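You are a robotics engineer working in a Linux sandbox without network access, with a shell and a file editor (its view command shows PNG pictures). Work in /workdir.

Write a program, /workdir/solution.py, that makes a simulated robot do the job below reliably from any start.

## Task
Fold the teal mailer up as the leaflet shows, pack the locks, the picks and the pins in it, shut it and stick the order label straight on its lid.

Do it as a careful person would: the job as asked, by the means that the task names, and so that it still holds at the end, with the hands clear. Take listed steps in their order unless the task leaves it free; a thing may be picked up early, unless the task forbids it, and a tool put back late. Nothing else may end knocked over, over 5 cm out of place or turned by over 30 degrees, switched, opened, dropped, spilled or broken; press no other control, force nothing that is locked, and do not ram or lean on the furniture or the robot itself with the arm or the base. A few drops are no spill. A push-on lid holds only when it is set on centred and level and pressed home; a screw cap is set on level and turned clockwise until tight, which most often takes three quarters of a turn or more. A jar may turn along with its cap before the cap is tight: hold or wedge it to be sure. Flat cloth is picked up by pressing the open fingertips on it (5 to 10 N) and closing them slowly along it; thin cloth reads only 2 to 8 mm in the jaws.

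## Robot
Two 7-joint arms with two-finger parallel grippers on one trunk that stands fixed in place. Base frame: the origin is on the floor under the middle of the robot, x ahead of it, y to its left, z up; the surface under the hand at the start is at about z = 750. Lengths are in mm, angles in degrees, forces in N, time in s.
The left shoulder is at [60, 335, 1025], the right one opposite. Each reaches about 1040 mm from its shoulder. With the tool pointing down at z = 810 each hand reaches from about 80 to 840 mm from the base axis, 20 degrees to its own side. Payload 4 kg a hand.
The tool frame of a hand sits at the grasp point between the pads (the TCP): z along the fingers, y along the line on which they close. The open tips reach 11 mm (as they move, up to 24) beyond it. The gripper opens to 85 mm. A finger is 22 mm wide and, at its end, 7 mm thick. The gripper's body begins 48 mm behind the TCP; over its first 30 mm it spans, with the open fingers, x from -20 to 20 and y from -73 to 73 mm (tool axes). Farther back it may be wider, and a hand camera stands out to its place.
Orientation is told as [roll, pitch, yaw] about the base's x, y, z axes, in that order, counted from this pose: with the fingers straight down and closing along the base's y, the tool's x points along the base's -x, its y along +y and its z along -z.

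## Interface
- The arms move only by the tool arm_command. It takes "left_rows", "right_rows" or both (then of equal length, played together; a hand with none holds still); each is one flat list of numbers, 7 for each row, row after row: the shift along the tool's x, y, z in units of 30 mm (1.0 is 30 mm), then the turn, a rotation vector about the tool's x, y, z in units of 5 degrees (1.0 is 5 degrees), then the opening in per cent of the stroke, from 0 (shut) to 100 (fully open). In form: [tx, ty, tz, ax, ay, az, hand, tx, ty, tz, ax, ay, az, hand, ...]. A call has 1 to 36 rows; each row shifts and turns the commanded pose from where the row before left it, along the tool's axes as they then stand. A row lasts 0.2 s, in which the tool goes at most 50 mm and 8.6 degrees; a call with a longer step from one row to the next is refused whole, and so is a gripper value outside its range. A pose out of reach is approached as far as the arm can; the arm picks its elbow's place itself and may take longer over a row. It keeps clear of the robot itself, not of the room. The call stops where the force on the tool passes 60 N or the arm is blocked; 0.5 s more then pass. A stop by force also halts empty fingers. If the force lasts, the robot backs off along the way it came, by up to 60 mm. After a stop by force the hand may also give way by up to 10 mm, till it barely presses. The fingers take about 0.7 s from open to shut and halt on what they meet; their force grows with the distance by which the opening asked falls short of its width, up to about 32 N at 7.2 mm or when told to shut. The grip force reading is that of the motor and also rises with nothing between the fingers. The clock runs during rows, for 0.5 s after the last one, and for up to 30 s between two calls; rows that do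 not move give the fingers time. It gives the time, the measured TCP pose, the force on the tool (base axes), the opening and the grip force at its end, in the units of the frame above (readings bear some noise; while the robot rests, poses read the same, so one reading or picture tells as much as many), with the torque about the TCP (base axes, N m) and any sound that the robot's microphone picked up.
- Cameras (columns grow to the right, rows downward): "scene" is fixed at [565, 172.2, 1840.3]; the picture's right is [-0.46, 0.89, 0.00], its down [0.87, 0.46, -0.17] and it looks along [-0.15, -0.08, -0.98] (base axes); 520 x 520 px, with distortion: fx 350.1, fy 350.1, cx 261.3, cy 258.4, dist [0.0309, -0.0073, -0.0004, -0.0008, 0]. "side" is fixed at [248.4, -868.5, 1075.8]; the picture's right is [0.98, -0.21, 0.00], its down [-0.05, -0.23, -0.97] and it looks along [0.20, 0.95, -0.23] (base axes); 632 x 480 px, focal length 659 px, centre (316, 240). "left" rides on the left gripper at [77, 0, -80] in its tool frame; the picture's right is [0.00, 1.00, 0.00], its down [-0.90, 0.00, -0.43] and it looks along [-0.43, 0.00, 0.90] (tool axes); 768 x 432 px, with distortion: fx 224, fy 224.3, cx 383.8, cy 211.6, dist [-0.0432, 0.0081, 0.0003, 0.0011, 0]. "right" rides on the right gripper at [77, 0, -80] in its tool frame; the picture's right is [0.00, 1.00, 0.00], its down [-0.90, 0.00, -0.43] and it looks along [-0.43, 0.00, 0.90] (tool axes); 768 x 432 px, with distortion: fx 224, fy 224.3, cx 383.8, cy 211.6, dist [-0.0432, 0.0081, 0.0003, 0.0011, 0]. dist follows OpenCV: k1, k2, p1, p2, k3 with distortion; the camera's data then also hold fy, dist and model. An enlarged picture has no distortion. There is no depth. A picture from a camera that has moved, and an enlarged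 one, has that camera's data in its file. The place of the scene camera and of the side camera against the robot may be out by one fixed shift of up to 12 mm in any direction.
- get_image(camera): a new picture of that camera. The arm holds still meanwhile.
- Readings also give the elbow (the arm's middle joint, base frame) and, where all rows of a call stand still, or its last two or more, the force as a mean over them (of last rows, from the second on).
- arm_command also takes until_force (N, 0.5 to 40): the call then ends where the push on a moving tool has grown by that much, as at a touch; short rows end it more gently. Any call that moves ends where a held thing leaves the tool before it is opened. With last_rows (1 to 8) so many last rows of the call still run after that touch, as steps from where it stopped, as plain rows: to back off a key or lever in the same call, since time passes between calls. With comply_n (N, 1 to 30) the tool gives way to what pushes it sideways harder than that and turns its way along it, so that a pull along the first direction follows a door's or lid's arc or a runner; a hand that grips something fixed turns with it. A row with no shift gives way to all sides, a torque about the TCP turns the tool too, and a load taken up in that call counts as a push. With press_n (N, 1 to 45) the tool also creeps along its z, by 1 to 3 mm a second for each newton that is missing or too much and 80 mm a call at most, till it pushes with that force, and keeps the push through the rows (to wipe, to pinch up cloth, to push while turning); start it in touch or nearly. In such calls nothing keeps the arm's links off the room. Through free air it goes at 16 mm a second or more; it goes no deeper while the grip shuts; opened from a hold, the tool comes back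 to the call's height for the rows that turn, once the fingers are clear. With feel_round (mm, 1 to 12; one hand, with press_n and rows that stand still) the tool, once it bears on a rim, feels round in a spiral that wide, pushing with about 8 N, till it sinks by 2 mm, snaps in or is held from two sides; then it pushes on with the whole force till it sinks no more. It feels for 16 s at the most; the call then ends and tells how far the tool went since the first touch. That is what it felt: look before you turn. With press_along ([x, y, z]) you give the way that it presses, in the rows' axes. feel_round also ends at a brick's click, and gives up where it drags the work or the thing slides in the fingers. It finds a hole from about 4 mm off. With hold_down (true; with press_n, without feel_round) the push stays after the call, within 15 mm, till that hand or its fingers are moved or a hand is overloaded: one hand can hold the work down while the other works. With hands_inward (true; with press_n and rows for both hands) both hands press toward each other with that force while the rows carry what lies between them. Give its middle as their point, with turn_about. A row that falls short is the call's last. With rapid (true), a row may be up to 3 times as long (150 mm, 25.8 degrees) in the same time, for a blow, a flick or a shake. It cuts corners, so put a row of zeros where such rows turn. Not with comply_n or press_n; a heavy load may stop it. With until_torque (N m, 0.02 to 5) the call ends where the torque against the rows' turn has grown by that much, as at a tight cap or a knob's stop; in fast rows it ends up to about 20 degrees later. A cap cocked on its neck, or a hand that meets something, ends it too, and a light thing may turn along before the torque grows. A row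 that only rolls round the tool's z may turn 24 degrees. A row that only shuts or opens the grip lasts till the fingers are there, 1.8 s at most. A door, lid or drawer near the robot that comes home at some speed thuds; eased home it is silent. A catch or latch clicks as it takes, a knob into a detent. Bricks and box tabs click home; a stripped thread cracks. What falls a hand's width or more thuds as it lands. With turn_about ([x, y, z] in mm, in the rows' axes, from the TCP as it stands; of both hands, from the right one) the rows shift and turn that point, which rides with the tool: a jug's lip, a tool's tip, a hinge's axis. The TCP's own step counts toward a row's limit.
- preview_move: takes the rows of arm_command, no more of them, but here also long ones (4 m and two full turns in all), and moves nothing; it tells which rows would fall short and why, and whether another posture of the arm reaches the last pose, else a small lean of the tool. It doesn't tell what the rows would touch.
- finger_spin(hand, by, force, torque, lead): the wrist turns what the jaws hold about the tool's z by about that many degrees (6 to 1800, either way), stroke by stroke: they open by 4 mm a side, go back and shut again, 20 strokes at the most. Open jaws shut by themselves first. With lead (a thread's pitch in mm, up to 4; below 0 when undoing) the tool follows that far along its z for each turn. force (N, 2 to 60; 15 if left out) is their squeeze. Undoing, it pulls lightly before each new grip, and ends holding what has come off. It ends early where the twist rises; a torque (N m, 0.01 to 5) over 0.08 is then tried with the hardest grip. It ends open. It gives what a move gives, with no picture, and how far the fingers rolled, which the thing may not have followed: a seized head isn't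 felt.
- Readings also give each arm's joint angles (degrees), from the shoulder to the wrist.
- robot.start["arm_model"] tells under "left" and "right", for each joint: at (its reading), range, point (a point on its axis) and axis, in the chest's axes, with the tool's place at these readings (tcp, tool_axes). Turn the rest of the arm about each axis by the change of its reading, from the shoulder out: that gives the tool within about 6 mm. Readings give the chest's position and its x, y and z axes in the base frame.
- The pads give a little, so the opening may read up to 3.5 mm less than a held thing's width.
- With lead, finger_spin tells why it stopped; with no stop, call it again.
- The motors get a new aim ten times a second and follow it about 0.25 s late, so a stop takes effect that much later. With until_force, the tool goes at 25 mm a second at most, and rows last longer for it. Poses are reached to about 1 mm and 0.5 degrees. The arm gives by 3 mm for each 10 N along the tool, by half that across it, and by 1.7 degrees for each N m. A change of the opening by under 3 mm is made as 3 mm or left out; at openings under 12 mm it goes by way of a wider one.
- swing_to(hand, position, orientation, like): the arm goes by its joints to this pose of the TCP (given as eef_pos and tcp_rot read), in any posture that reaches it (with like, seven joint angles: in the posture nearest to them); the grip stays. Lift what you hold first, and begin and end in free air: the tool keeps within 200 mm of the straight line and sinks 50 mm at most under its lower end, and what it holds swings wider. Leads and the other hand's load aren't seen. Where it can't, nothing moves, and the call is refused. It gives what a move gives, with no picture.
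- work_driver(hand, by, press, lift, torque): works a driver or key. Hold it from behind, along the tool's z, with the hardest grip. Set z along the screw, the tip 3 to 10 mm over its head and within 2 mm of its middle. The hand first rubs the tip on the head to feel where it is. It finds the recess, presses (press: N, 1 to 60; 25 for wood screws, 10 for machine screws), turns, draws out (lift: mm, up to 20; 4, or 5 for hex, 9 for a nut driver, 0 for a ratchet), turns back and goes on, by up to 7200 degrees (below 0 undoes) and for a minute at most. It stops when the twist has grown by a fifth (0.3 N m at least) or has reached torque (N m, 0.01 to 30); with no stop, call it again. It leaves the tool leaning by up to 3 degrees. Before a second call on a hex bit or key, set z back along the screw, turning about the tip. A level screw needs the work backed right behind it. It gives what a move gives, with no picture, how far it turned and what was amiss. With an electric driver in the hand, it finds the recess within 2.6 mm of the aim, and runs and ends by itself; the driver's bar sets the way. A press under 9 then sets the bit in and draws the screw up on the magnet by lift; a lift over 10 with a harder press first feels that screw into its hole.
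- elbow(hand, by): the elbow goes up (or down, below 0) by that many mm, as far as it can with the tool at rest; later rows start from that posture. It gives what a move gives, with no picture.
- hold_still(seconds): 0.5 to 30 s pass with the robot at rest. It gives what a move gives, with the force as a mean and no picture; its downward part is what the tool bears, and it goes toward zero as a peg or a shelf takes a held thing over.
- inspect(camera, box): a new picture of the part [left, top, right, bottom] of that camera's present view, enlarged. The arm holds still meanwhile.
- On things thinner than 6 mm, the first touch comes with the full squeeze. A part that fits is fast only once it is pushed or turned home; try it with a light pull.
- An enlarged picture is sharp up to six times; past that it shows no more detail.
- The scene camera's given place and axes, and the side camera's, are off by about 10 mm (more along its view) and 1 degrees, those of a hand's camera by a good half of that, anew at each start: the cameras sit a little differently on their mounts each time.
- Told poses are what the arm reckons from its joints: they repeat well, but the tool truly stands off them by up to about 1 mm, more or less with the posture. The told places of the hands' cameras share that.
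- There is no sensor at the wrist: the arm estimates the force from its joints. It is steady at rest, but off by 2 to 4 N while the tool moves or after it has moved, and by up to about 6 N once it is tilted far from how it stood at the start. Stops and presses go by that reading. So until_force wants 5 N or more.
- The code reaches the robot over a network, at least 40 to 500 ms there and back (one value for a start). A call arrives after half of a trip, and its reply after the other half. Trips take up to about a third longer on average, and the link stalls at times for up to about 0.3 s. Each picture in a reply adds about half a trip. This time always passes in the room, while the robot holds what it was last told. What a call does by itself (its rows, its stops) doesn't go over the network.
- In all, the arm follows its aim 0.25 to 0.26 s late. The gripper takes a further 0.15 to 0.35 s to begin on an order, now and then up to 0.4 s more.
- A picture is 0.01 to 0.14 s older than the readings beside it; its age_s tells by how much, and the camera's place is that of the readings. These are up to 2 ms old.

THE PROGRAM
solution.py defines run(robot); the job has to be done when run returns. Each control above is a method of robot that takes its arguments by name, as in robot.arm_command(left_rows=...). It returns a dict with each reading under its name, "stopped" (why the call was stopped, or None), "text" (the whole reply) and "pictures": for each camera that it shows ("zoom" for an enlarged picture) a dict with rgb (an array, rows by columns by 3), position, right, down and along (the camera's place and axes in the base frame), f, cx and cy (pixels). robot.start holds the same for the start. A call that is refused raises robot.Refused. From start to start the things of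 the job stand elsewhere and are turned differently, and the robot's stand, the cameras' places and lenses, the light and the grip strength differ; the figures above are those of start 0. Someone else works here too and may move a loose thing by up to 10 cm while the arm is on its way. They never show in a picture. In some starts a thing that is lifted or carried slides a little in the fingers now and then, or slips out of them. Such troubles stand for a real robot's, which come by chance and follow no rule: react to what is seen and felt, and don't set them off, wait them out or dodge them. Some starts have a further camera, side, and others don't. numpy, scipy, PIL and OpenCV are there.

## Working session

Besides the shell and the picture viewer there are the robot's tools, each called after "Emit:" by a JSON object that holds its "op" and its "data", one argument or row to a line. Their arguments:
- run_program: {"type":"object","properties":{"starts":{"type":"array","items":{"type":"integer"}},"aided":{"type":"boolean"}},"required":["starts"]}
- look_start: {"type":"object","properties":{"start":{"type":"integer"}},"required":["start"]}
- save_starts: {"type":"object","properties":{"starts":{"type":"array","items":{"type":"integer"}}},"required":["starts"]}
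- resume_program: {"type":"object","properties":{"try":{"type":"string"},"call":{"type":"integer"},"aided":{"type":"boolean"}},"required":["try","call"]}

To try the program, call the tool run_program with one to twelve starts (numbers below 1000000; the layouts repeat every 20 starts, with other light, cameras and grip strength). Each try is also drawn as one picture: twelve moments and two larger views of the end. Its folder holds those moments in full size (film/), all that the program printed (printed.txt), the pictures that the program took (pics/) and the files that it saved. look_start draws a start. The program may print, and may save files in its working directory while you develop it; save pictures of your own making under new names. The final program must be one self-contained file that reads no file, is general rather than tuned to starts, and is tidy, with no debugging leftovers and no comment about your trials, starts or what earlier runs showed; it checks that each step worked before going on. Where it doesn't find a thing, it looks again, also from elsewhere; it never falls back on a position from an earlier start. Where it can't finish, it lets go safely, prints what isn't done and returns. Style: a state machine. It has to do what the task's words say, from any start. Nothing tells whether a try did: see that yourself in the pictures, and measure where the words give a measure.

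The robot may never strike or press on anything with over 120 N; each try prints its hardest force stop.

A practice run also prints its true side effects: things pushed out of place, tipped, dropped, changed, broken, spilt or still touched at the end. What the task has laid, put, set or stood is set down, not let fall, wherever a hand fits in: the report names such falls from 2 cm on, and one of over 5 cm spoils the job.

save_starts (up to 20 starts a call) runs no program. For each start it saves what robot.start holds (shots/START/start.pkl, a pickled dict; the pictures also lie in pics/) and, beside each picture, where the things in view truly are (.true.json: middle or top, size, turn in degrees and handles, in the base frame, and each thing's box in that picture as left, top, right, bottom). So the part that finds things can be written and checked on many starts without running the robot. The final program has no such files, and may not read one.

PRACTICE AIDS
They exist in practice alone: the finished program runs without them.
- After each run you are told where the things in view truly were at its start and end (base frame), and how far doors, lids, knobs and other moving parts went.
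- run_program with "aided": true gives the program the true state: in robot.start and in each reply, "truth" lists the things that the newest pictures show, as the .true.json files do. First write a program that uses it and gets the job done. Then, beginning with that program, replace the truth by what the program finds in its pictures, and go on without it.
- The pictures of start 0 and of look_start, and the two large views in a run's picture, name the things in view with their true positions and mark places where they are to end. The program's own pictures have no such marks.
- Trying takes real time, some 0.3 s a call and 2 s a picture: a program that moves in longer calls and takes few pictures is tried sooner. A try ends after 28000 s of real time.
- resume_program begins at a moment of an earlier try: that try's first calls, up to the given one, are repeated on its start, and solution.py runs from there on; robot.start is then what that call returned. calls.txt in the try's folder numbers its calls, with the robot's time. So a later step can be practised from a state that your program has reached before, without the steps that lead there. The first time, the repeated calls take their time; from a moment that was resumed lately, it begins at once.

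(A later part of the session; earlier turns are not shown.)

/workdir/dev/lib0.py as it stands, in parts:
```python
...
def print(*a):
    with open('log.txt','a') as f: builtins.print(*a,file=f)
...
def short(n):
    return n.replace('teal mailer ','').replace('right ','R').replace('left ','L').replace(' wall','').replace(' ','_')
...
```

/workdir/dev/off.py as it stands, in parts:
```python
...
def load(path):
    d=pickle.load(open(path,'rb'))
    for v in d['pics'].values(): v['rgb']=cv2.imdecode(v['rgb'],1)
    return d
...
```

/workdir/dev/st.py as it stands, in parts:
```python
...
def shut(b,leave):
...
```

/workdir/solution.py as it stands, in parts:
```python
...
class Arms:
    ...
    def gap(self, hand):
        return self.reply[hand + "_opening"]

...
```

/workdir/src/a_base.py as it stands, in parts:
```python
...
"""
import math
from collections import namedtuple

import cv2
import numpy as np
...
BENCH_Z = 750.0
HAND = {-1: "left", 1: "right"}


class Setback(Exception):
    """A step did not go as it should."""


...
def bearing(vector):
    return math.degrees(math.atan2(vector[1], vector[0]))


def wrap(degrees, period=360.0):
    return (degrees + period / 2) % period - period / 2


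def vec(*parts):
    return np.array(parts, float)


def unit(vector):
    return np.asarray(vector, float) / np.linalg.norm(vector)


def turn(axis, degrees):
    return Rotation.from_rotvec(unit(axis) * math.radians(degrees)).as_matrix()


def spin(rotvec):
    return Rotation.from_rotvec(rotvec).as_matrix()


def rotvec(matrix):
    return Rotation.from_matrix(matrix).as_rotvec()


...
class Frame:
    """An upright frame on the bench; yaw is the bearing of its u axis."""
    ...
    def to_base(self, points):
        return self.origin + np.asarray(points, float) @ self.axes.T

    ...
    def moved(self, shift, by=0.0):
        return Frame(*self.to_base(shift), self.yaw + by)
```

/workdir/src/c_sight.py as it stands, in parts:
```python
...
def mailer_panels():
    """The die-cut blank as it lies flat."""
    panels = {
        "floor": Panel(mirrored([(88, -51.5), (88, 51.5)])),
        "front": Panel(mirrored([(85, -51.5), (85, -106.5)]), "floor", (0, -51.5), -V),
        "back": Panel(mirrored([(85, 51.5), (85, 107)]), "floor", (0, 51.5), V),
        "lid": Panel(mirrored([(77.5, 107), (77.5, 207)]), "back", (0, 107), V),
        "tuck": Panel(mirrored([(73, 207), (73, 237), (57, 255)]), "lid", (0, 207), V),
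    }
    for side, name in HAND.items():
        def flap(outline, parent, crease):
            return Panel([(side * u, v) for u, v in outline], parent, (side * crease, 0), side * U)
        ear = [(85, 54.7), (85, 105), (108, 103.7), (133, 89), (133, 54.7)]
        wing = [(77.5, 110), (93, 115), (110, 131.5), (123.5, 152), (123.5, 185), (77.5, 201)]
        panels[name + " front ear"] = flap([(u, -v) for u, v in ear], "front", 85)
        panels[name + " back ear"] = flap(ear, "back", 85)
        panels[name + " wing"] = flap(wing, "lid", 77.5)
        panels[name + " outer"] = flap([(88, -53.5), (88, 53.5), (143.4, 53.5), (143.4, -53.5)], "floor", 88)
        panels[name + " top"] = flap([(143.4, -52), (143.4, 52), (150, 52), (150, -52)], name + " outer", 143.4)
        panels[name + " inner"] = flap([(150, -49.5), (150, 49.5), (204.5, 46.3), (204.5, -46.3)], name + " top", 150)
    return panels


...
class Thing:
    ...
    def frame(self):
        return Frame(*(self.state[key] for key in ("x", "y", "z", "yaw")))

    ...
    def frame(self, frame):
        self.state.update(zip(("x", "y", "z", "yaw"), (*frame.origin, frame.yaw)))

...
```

View /tmp/a.png

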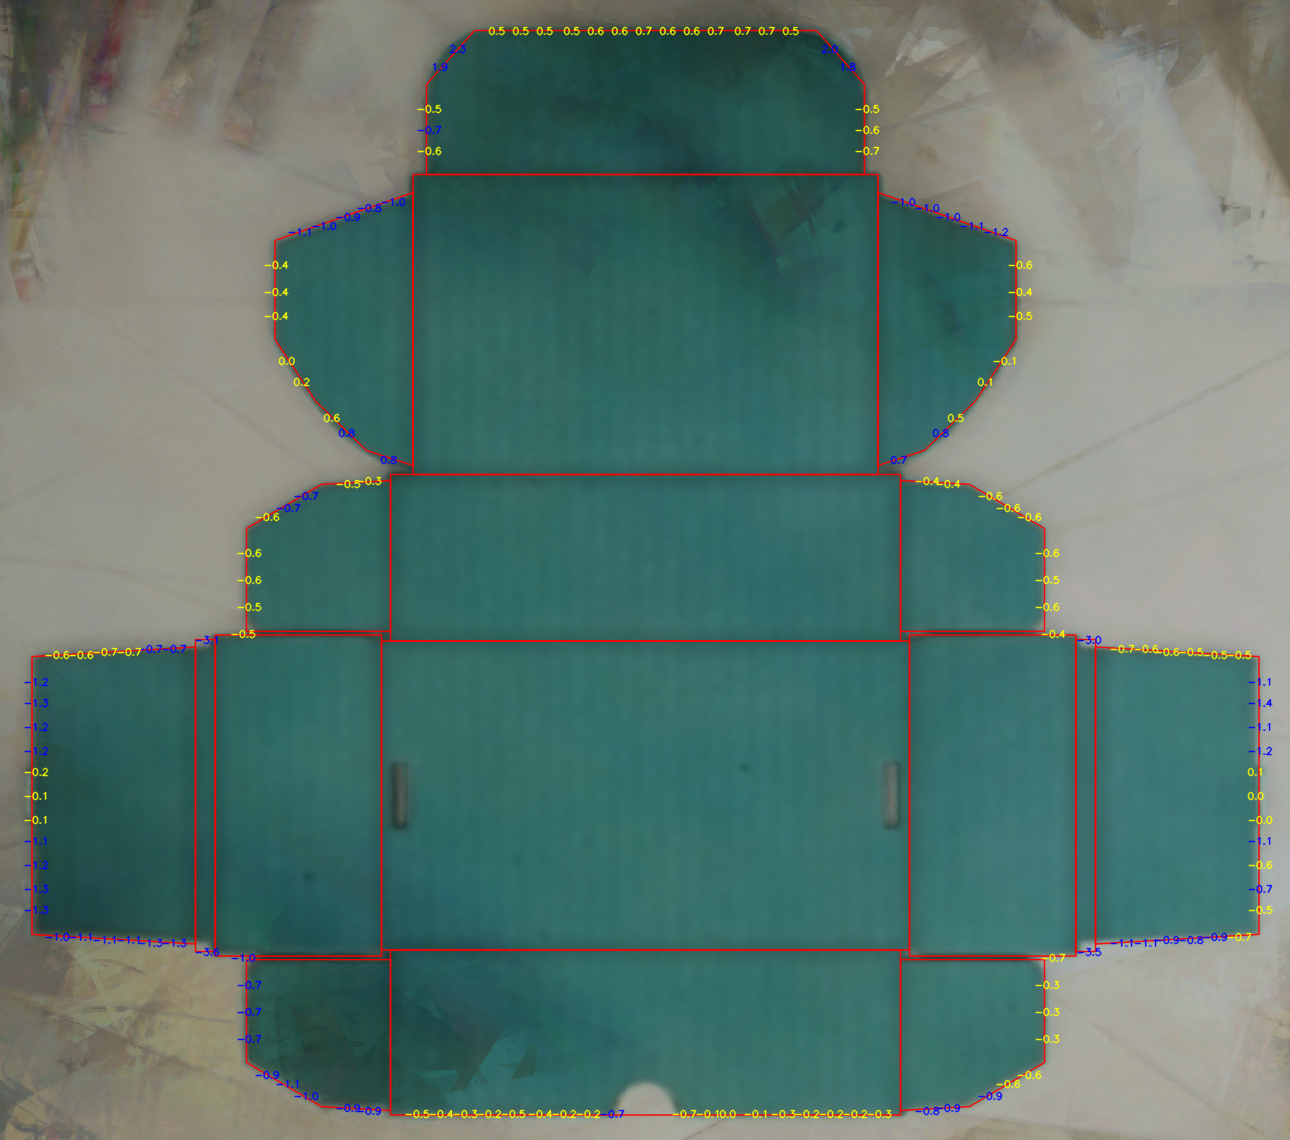

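```bash
cd /workdir; python3 - <<'E'
import pickle,numpy as np
L=pickle.load(open('dev/layouts.pkl','rb'))
print(type(L)); 
it=L.items() if isinstance(L,dict) else enumerate(L)
for k,d in it:
    if k==0: print({a:(b if not isinstance(b,dict) else list(b)[:8]) for a,b in list(d.items())[:2]}, list(d))
    break
E
ls shots | head -30; cat dev/jl.py
```

```text
<class 'dict'>
{'teal mailer': ['name', 'centre', 'size', 'yaw', 'tilt', 'foot_top_z', 'box'], 'locks': ['name', 'centre', 'size', 'yaw', 'tilt', 'foot_top_z', 'box']} ['teal mailer', 'locks', 'teal mailer inside', 'picks', 'pins', 'order label', 'goods board', 'teal mailer right outer wall', 'parcel', 'teal mailer right front ear', 'teal mailer right wall top', 'teal mailer front wall', 'teal mailer right back ear', 'teal mailer back wall', 'teal mailer right inner wall', 'label cassette']
0
1
10
11
12
13
14
15
16
17
18
19
2
3
4
5
6
7
8
9
import json,sys,glob,numpy as np
exec(open('/workdir/dev/lib0.py').read().split('import builtins')[0])
def show(run,lo,hi):
    d=glob.glob(f'/workdir/runs/{run:03d}_*')[0]; prev={}
    for r in map(json.loads,open(d+'/state.txt')):
        if not lo<=r['n']<=hi: continue
        for h in HANDS:
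            q=np.array(r['m'][h+'_joint angles'])
            if h in prev and np.abs(q-prev[h]).max()<25: continue
            prev[h]=q; R=rpy2R(r['m'][h+'_tcp_rot']); p=np.array(r['m'][h+'_eef_pos'])
            z=R[:,2]; ax=np.cross(z,[0,0,-1]); an=np.degrees(np.arccos(-z[2])); x=(rot(ax,an) if an>.01 else np.eye(3))@R[:,0]
            print(run,r['n'],h[0],p.round().astype(int),f'lean {an:.0f}@{np.degrees(np.arctan2(-z[1],-z[0])):.0f} cam {np.degrees(np.arctan2(x[1],x[0])):.0f}',q.round().astype(int))
show(27,0,9);show(28,10,28);show(29,29,68);show(31,69,97);show(43,108,137)
```

```bash
cd /workdir; cat > /tmp/t4.py <<'E'
exec(open('/workdir/dev/off.py').read())
L=pickle.load(open('dev/layouts.pkl','rb'))
for k,d in sorted(L.items()):
    if 'order label' not in d or 'teal mailer' not in d: print(k,'-'); continue
    l=np.array(d['order label']['centre']); m=d['teal mailer']; f=Frame(*m['centre'],m['yaw'])
    s=f"{k:2d} label {l[:2].astype(int)} mid {(f.to_base([0,74,0])-l)[:2].astype(int)} yaw {m['yaw']:.0f}"
    if 'goods board' in d:
        b=d['goods board']; g=Frame(*b['centre'],b['yaw']); c=g.to_base([[a*65,e*110,0] for a in(-1,1) for e in(-1,1)])-l
        s+=f" board near {c[c[:,1].argmin()][:2].astype(int)} yaw {b['yaw']:.0f} goods y {min(d[n]['centre'][1] for n in('locks','pins','picks') if n in d)-l[1]:.0f}"
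    print(s)
E
python3 /tmp/t4.py
```

```text
 0 label [ 396 -253] mid [ 65 347] yaw -90 board near [ 99 636] yaw -102 goods y 709
 1 label [ 390 -450] mid [ 48 372] yaw -66 board near [ 19 588] yaw 173 goods y 637
 2 label [ 341 -412] mid [ 44 343] yaw -117 board near [ 41 579] yaw -10 goods y 631
 3 label [ 440 -350] mid [ 82 339] yaw -95
 4 label [ 478 -306] mid [ 84 330] yaw -99 board near [ 81 565] yaw -15 goods y 621
 5 label [ 490 -258] mid [ 91 391] yaw -107 board near [165 659] yaw 83 goods y 729
 6 label [ 414 -401] mid [ 89 338] yaw -61
 7 label [ 353 -414] mid [ 69 360] yaw -117 board near [ 13 613] yaw 155 goods y 678
 8 label [ 383 -260] mid [ 38 325] yaw -76
 9 label [ 371 -253] mid [ 99 343] yaw -92 board near [-56 572] yaw 4 goods y 617
10 label [ 446 -309] mid [ 25 334] yaw -103 board near [-46 599] yaw 8 goods y 648
11 label [ 508 -357] mid [111 353] yaw -69 board near [ 67 598] yaw -134 goods y 673
12 label [ 541 -304] mid [ 43 321] yaw -109 board near [-58 564] yaw -58 goods y 640
13 label [ 540 -350] mid [ 55 363] yaw -114
14 label [ 439 -307] mid [ 36 358] yaw -76 board near [111 582] yaw -98 goods y 652
15 label [ 544 -310] mid [ 34 337] yaw -74 board near [ 23 615] yaw 39 goods y 688
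16 label [ 442 -449] mid [ 49 344] yaw -55 board near [-74 550] yaw 105 goods y 623
17 label [ 341 -410] mid [ 75 363] yaw -79 board near [ 67 597] yaw 173 goods y 646
18 label [ 403 -459] mid [ 24 381] yaw -83 board near [121 614] yaw -91 goods y 679
19 label [ 414 -251] mid [103 358] yaw -87 board near [ 44 569] yaw 175 goods y 615
```

```bash
cd /workdir; python3 - <<'E'
import re
p='src/a_base.py'; s=open(p).read()
s=s.replace('''import math
from collections import namedtuple
''','''import math
from collections import Counter, namedtuple
from functools import partial
''')
s=s.replace('''HAND = {-1: "left", 1: "right"}
''','''LEFT, RIGHT = -1, 1
HAND = {LEFT: "left", RIGHT: "right"}
''')
s=s.replace('''    """A step did not go as it should."""
''','''    """A step did not go as it should; `redo` names an earlier state to go back to."""

    def __init__(self, what, redo=None):
        super().__init__(what)
        self.redo = redo
''')
s=s.replace('''def turn(axis, degrees):
    return Rotation.from_rotvec(unit(axis) * math.radians(degrees)).as_matrix()


def spin(rotvec):
    return Rotation.from_rotvec(rotvec).as_matrix()
''','''def spin(rotvec):
    return cv2.Rodrigues(np.array(rotvec, float))[0]


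def turn(axis, degrees):
    return spin(unit(axis) * math.radians(degrees))
''')
s=s.replace('''        return Frame(*self.to_base(shift), self.yaw + by)
''','''        return Frame(*self.to_base(shift), self.yaw + by)

    def carry(self, aim):
        """The same aim in the base frame."""
        return Aim(self.to_base(aim.tip), self.axes @ aim.axes, aim.gap, self.axes @ aim.push)
''')
open(p,'w').write(s)

p='src/c_sight.py'; s=open(p).read()
s=s.replace('(73, 207), (73, 237), (57, 255)','(73, 207), (73, 234), (69, 246), (60, 254), (50, 256)')
s=s.replace('[(77.5, 110), (93, 115), (110, 131.5), (123.5, 152), (123.5, 185), (77.5, 201)]','[(77.5, 108.8), (93, 113.7), (110, 130.7), (123.5, 151.5), (123.5, 184.5), (77.5, 200.5)]')
s=s.replace('[(143.4, -52), (143.4, 52), (150, 52), (150, -52)]','[(143.4, -49.3), (143.4, 49.3), (150, 49.3), (150, -49.3)]')
s=s.replace('[(150, -49.5), (150, 49.5), (204.5, 46.3), (204.5, -46.3)]','[(150, -49.2), (150, 49.2), (204, 46), (204, -46)]')
open(p,'w').write(s)
E
cat > src/b_arms.py <<'E'
# ---------------------------------------------------------------- arms

# A goal for the middle of the fingertips: place, tool axes, gap of the jaws, force to exert.
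Aim = namedtuple("Aim", "tip axes gap push", defaults=(0.0, np.zeros(3)))
# A commanded pose of the TCP in the base frame.
Pose = namedtuple("Pose", "tcp axes gap")

BASE = Frame(0, 0, 0, 0)
STROKE = 85.0
FINGERS_DOWN = np.diag([-1.0, 1.0, -1.0])
SHOULDER = {LEFT: vec(60, 335, 1025), RIGHT: vec(60, -335, 1025)}
UPPER_ARM, FOREARM, WRIST_TO_TCP = 421.0, 314.0, 310.0
MAX_ROWS, MAX_SHIFT, MAX_TURN = 36, 45.0, 8.0


def finger_reach(gap):
    """How far the fingertips stand beyond the TCP; they advance on an arc as they shut."""
    return math.sqrt(57.5 ** 2 - (gap / 2 - 5.5) ** 2) - 33.0


def half_breadth(axes, direction):
    """How far the shut fingertips reach from their middle in that direction."""
    return 11 * abs(direction @ axes[:, 0]) + 7 * abs(direction @ axes[:, 1])


def aims_with(axes, gap=0.0):
    """A function that makes an aim from u, v, w and, if given, the three parts of a force."""
    return lambda u, v, w, *force: Aim(vec(u, v, w), axes, gap, vec(*force or (0, 0, 0)))


def regapped(aim, gap):
    """The aim that leaves the hand where it is and only changes the gap."""
    return aim._replace(tip=aim.tip + aim.axes[:, 2] * (finger_reach(gap) - finger_reach(aim.gap)), gap=gap)


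def shifted(aim, shift):
    return aim._replace(tip=aim.tip + shift)


def drawn_back(aim, by):
    return shifted(aim, -by * aim.axes[:, 2])


def pushing(aim, force):
    return aim._replace(push=np.asarray(force, float))


class Arms:
    """Turns fingertip goals into rows for arm_command and keeps track of the commanded poses."""

    def __init__(self, robot):
        self.robot, self.reply, self.clicks = robot, robot.start, 0
        self.poses = {side: self.measured(side) for side in HAND}

    def reading(self, side, name):
        return self.reply[f"{HAND[side]}_{name}"]

    def measured(self, side):
        axes = Rotation.from_euler("xyz", self.reading(side, "tcp_rot"), degrees=True).as_matrix() @ FINGERS_DOWN
        return Pose(vec(*self.reading(side, "eef_pos")), axes, min(max(self.reading(side, "opening"), 0.0), STROKE))

    def now(self, side):
        """The aim at which the hand really stands, whatever it pushes on."""
        pose = self.measured(side)
        return Aim(pose.tcp + pose.axes[:, 2] * finger_reach(pose.gap), pose.axes, pose.gap)

    @staticmethod
    def pose(side, aim):
        """The pose to command: the aim, plus what the arm will give under the aim's push."""
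        along = aim.axes[:, 2]
        tcp = aim.tip - along * finger_reach(aim.gap)
        shoulder, wrist = SHOULDER[side], tcp - WRIST_TO_TCP * along
        span, out = np.clip(np.linalg.norm(wrist - shoulder), 150, 730), unit(wrist - shoulder)
        foot = (UPPER_ARM ** 2 - FOREARM ** 2 + span ** 2) / (2 * span)
        elbow = shoulder + out * foot + unit(W - out * out[2]) * math.sqrt(max(UPPER_ARM ** 2 - foot ** 2, 1))
        across = unit(np.cross(elbow - shoulder, wrist - elbow))
        joints = ((shoulder, W, 1030), (shoulder, across, 1030), (shoulder, unit(elbow - shoulder), 1030),
                  (elbow, across, 1030), (wrist, unit(wrist - elbow), 700),
                  (wrist, unit(np.cross(wrist - elbow, along) + 1e-6 * across), 700))
        give, twist = 0.15 * (aim.push + along * (along @ aim.push)), np.zeros(3)
        for place, axis, stiffness in joints:
            bend = axis * (axis @ np.cross(aim.tip - place, aim.push)) / (1000 * stiffness)
            give, twist = give + np.cross(bend, tcp - place), twist + bend
        return Pose(tcp + give, spin(twist) @ aim.axes, aim.gap)

    @staticmethod
    def row_count(start, end, step=MAX_SHIFT):
        angle = math.degrees(np.linalg.norm(rotvec(start.axes.T @ end.axes)))
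        return max(1, math.ceil(np.linalg.norm(end.tcp - start.tcp) / step - 1e-6), math.ceil(angle / MAX_TURN))

    def line(self, start, end, count=None):
        by, count = rotvec(start.axes.T @ end.axes), count or self.row_count(start, end)
        return [Pose(start.tcp + (end.tcp - start.tcp) * t, start.axes @ spin(by * t), end.gap)
                for t in np.arange(1, count + 1) / count]

    @staticmethod
    def lean_and_bearing(side, pose):
        """Splits the axes into a lean and the camera's bearing, counted so that the wrist does not wind up."""
        along = pose.axes[:, 2]
        axis = np.cross(-W, along)
        angle = math.atan2(np.linalg.norm(axis), -along[2])
        lean = unit(axis) * angle if angle > 1e-6 else np.zeros(3)
        outward = bearing(pose.tcp - SHOULDER[side])
        return lean, outward + wrap(bearing(spin(-lean) @ pose.axes[:, 0]) - outward)

    def flight(self, side, end, z):
        """Poses that raise the fingertips to z, cross over to the end and only then sink to it."""
        def raised(pose):
            return pose._replace(tcp=pose.tcp + W * max(0, z - pose.tcp[2] - pose.axes[2, 2] * finger_reach(pose.gap)))
        first, last = raised(self.poses[side]), raised(end)
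        (lean0, bearing0), (lean1, bearing1) = self.lean_and_bearing(side, first), self.lean_and_bearing(side, last)
        angle = math.degrees(np.linalg.norm(lean1 - lean0)) + abs(bearing1 - bearing0)
        count = max(3, math.ceil(np.linalg.norm(last.tcp - first.tcp) / MAX_SHIFT), math.ceil(angle / MAX_TURN))
        path = self.line(self.poses[side], first)
        for t in np.arange(1, count + 1) / count:
            axes = spin(lean0 + (lean1 - lean0) * t) @ turn(W, bearing0 + (bearing1 - bearing0) * t + 180) @ FINGERS_DOWN
            path.append(Pose(first.tcp + (last.tcp - first.tcp) * t, axes, end.gap))
        return path + self.line(last, end)

    @staticmethod
    def rows(start, path):
        rows = []
        for pose in path:
            rows += [*(start.axes.T @ (pose.tcp - start.tcp) / 30), *(np.degrees(rotvec(start.axes.T @ pose.axes)) / 5),
                     min(max(100 * pose.gap / STROKE, 0), 100)]
            start = pose
        return [round(float(number), 7) for number in rows]

    def play(self, paths):
        """Plays the hands' poses row by row, side by side; raises Setback if that is cut short."""
        length = max(map(len, paths.values()))
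        paths = {side: path + path[-1:] * (length - len(path)) for side, path in paths.items()}
        for first in range(0, length, MAX_ROWS):
            parts = {side: path[first:first + MAX_ROWS] for side, path in paths.items()}
            self.reply = self.robot.arm_command(**{HAND[side] + "_rows": self.rows(self.poses[side], part)
                                                   for side, part in parts.items()})
            self.clicks += "click" in self.reply["text"]
            trouble = self.reply["stopped"] or ("out of reach" in self.reply["text"] and "a pose is out of reach")
            for side, part in parts.items():
                self.poses[side] = self.measured(side)._replace(gap=self.poses[side].gap) if trouble else part[-1]
            if trouble:
                raise Setback(trouble)

    def move(self, frame, routes, step=MAX_SHIFT):
        """Takes each hand along straight lines through its aims, in step with the other."""
        paths, now = {side: [] for side in routes}, dict(self.poses)
        for index in range(max(map(len, routes.values()))):
            goals = {side: self.pose(side, frame.carry(route[min(index, len(route) - 1)])) for side, route in routes.items()}
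            count = max(self.row_count(now[side], goal, step) for side, goal in goals.items())
            for side, goal in goals.items():
                paths[side] += self.line(now[side], goal, count)
            now = goals
        self.play(paths)

    def fly(self, frame, aims, height):
        """Takes each hand through free air, with its fingertips at least so high over the bench, to its aim."""
        self.play({side: self.flight(side, self.pose(side, frame.carry(aim)), BENCH_Z + height) for side, aim in aims.items()})

    def unwind(self, height):
        """Lifts both hands and rolls the last joints to the middle of their range."""
        paths = {}
        for side, start in self.poses.items():
            model = self.robot.start["arm_model"][HAND[side]]
            roll = -np.sign(np.dot(model["axis"][6], model["tool_axes"][2])) * self.reading(side, "joint angles")[6]
            top = Pose(start.tcp + W * max(0, BENCH_Z + height - start.tcp[2]), start.axes, STROKE)
            count = math.ceil(abs(roll) / 22) + 1
            paths[side] = self.line(start, top) + [top._replace(axes=top.axes @ turn(W, roll * t))
                                                   for t in np.arange(1, count + 1) / count]
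        self.play(paths)

    def wait(self, seconds):
        self.reply = self.robot.hold_still(seconds=seconds)
        self.clicks += "click" in self.reply["text"]


E
grep -h "TEXT" runs/0[2-5]*/log.txt | cut -c1-230 | sed 's/[0-9.-]\+/N/g' | sort | uniq -c | sort -rn | head -20
```

```text
      3    TEXT ["right hand out of reach, approached as far as the arm can: row N (row N: the arm would meet the robot's body; short by N mm and N degrees)"]
      2    TEXT ['the left upper arm leant on something, up to N N']
      2    TEXT ['stops so far: N, the hardest at N N']
      2    TEXT ['left hand out of reach, approached as far as the arm can: row N (row N: the arm would meet the other arm; short by N mm and N degrees)']
      2    TEXT ['left hand out of reach, approached as far as the arm can: row N (row N: joint N at its end (N is at the shoulder); short by N mm and N degrees)']
      2    TEXT ['heard: click']
      1    TEXT ['right hand out of reach, approached as far as the arm can: row N (row N: joint N at its end (N is at the shoulder); short by N mm and N degrees)']
```

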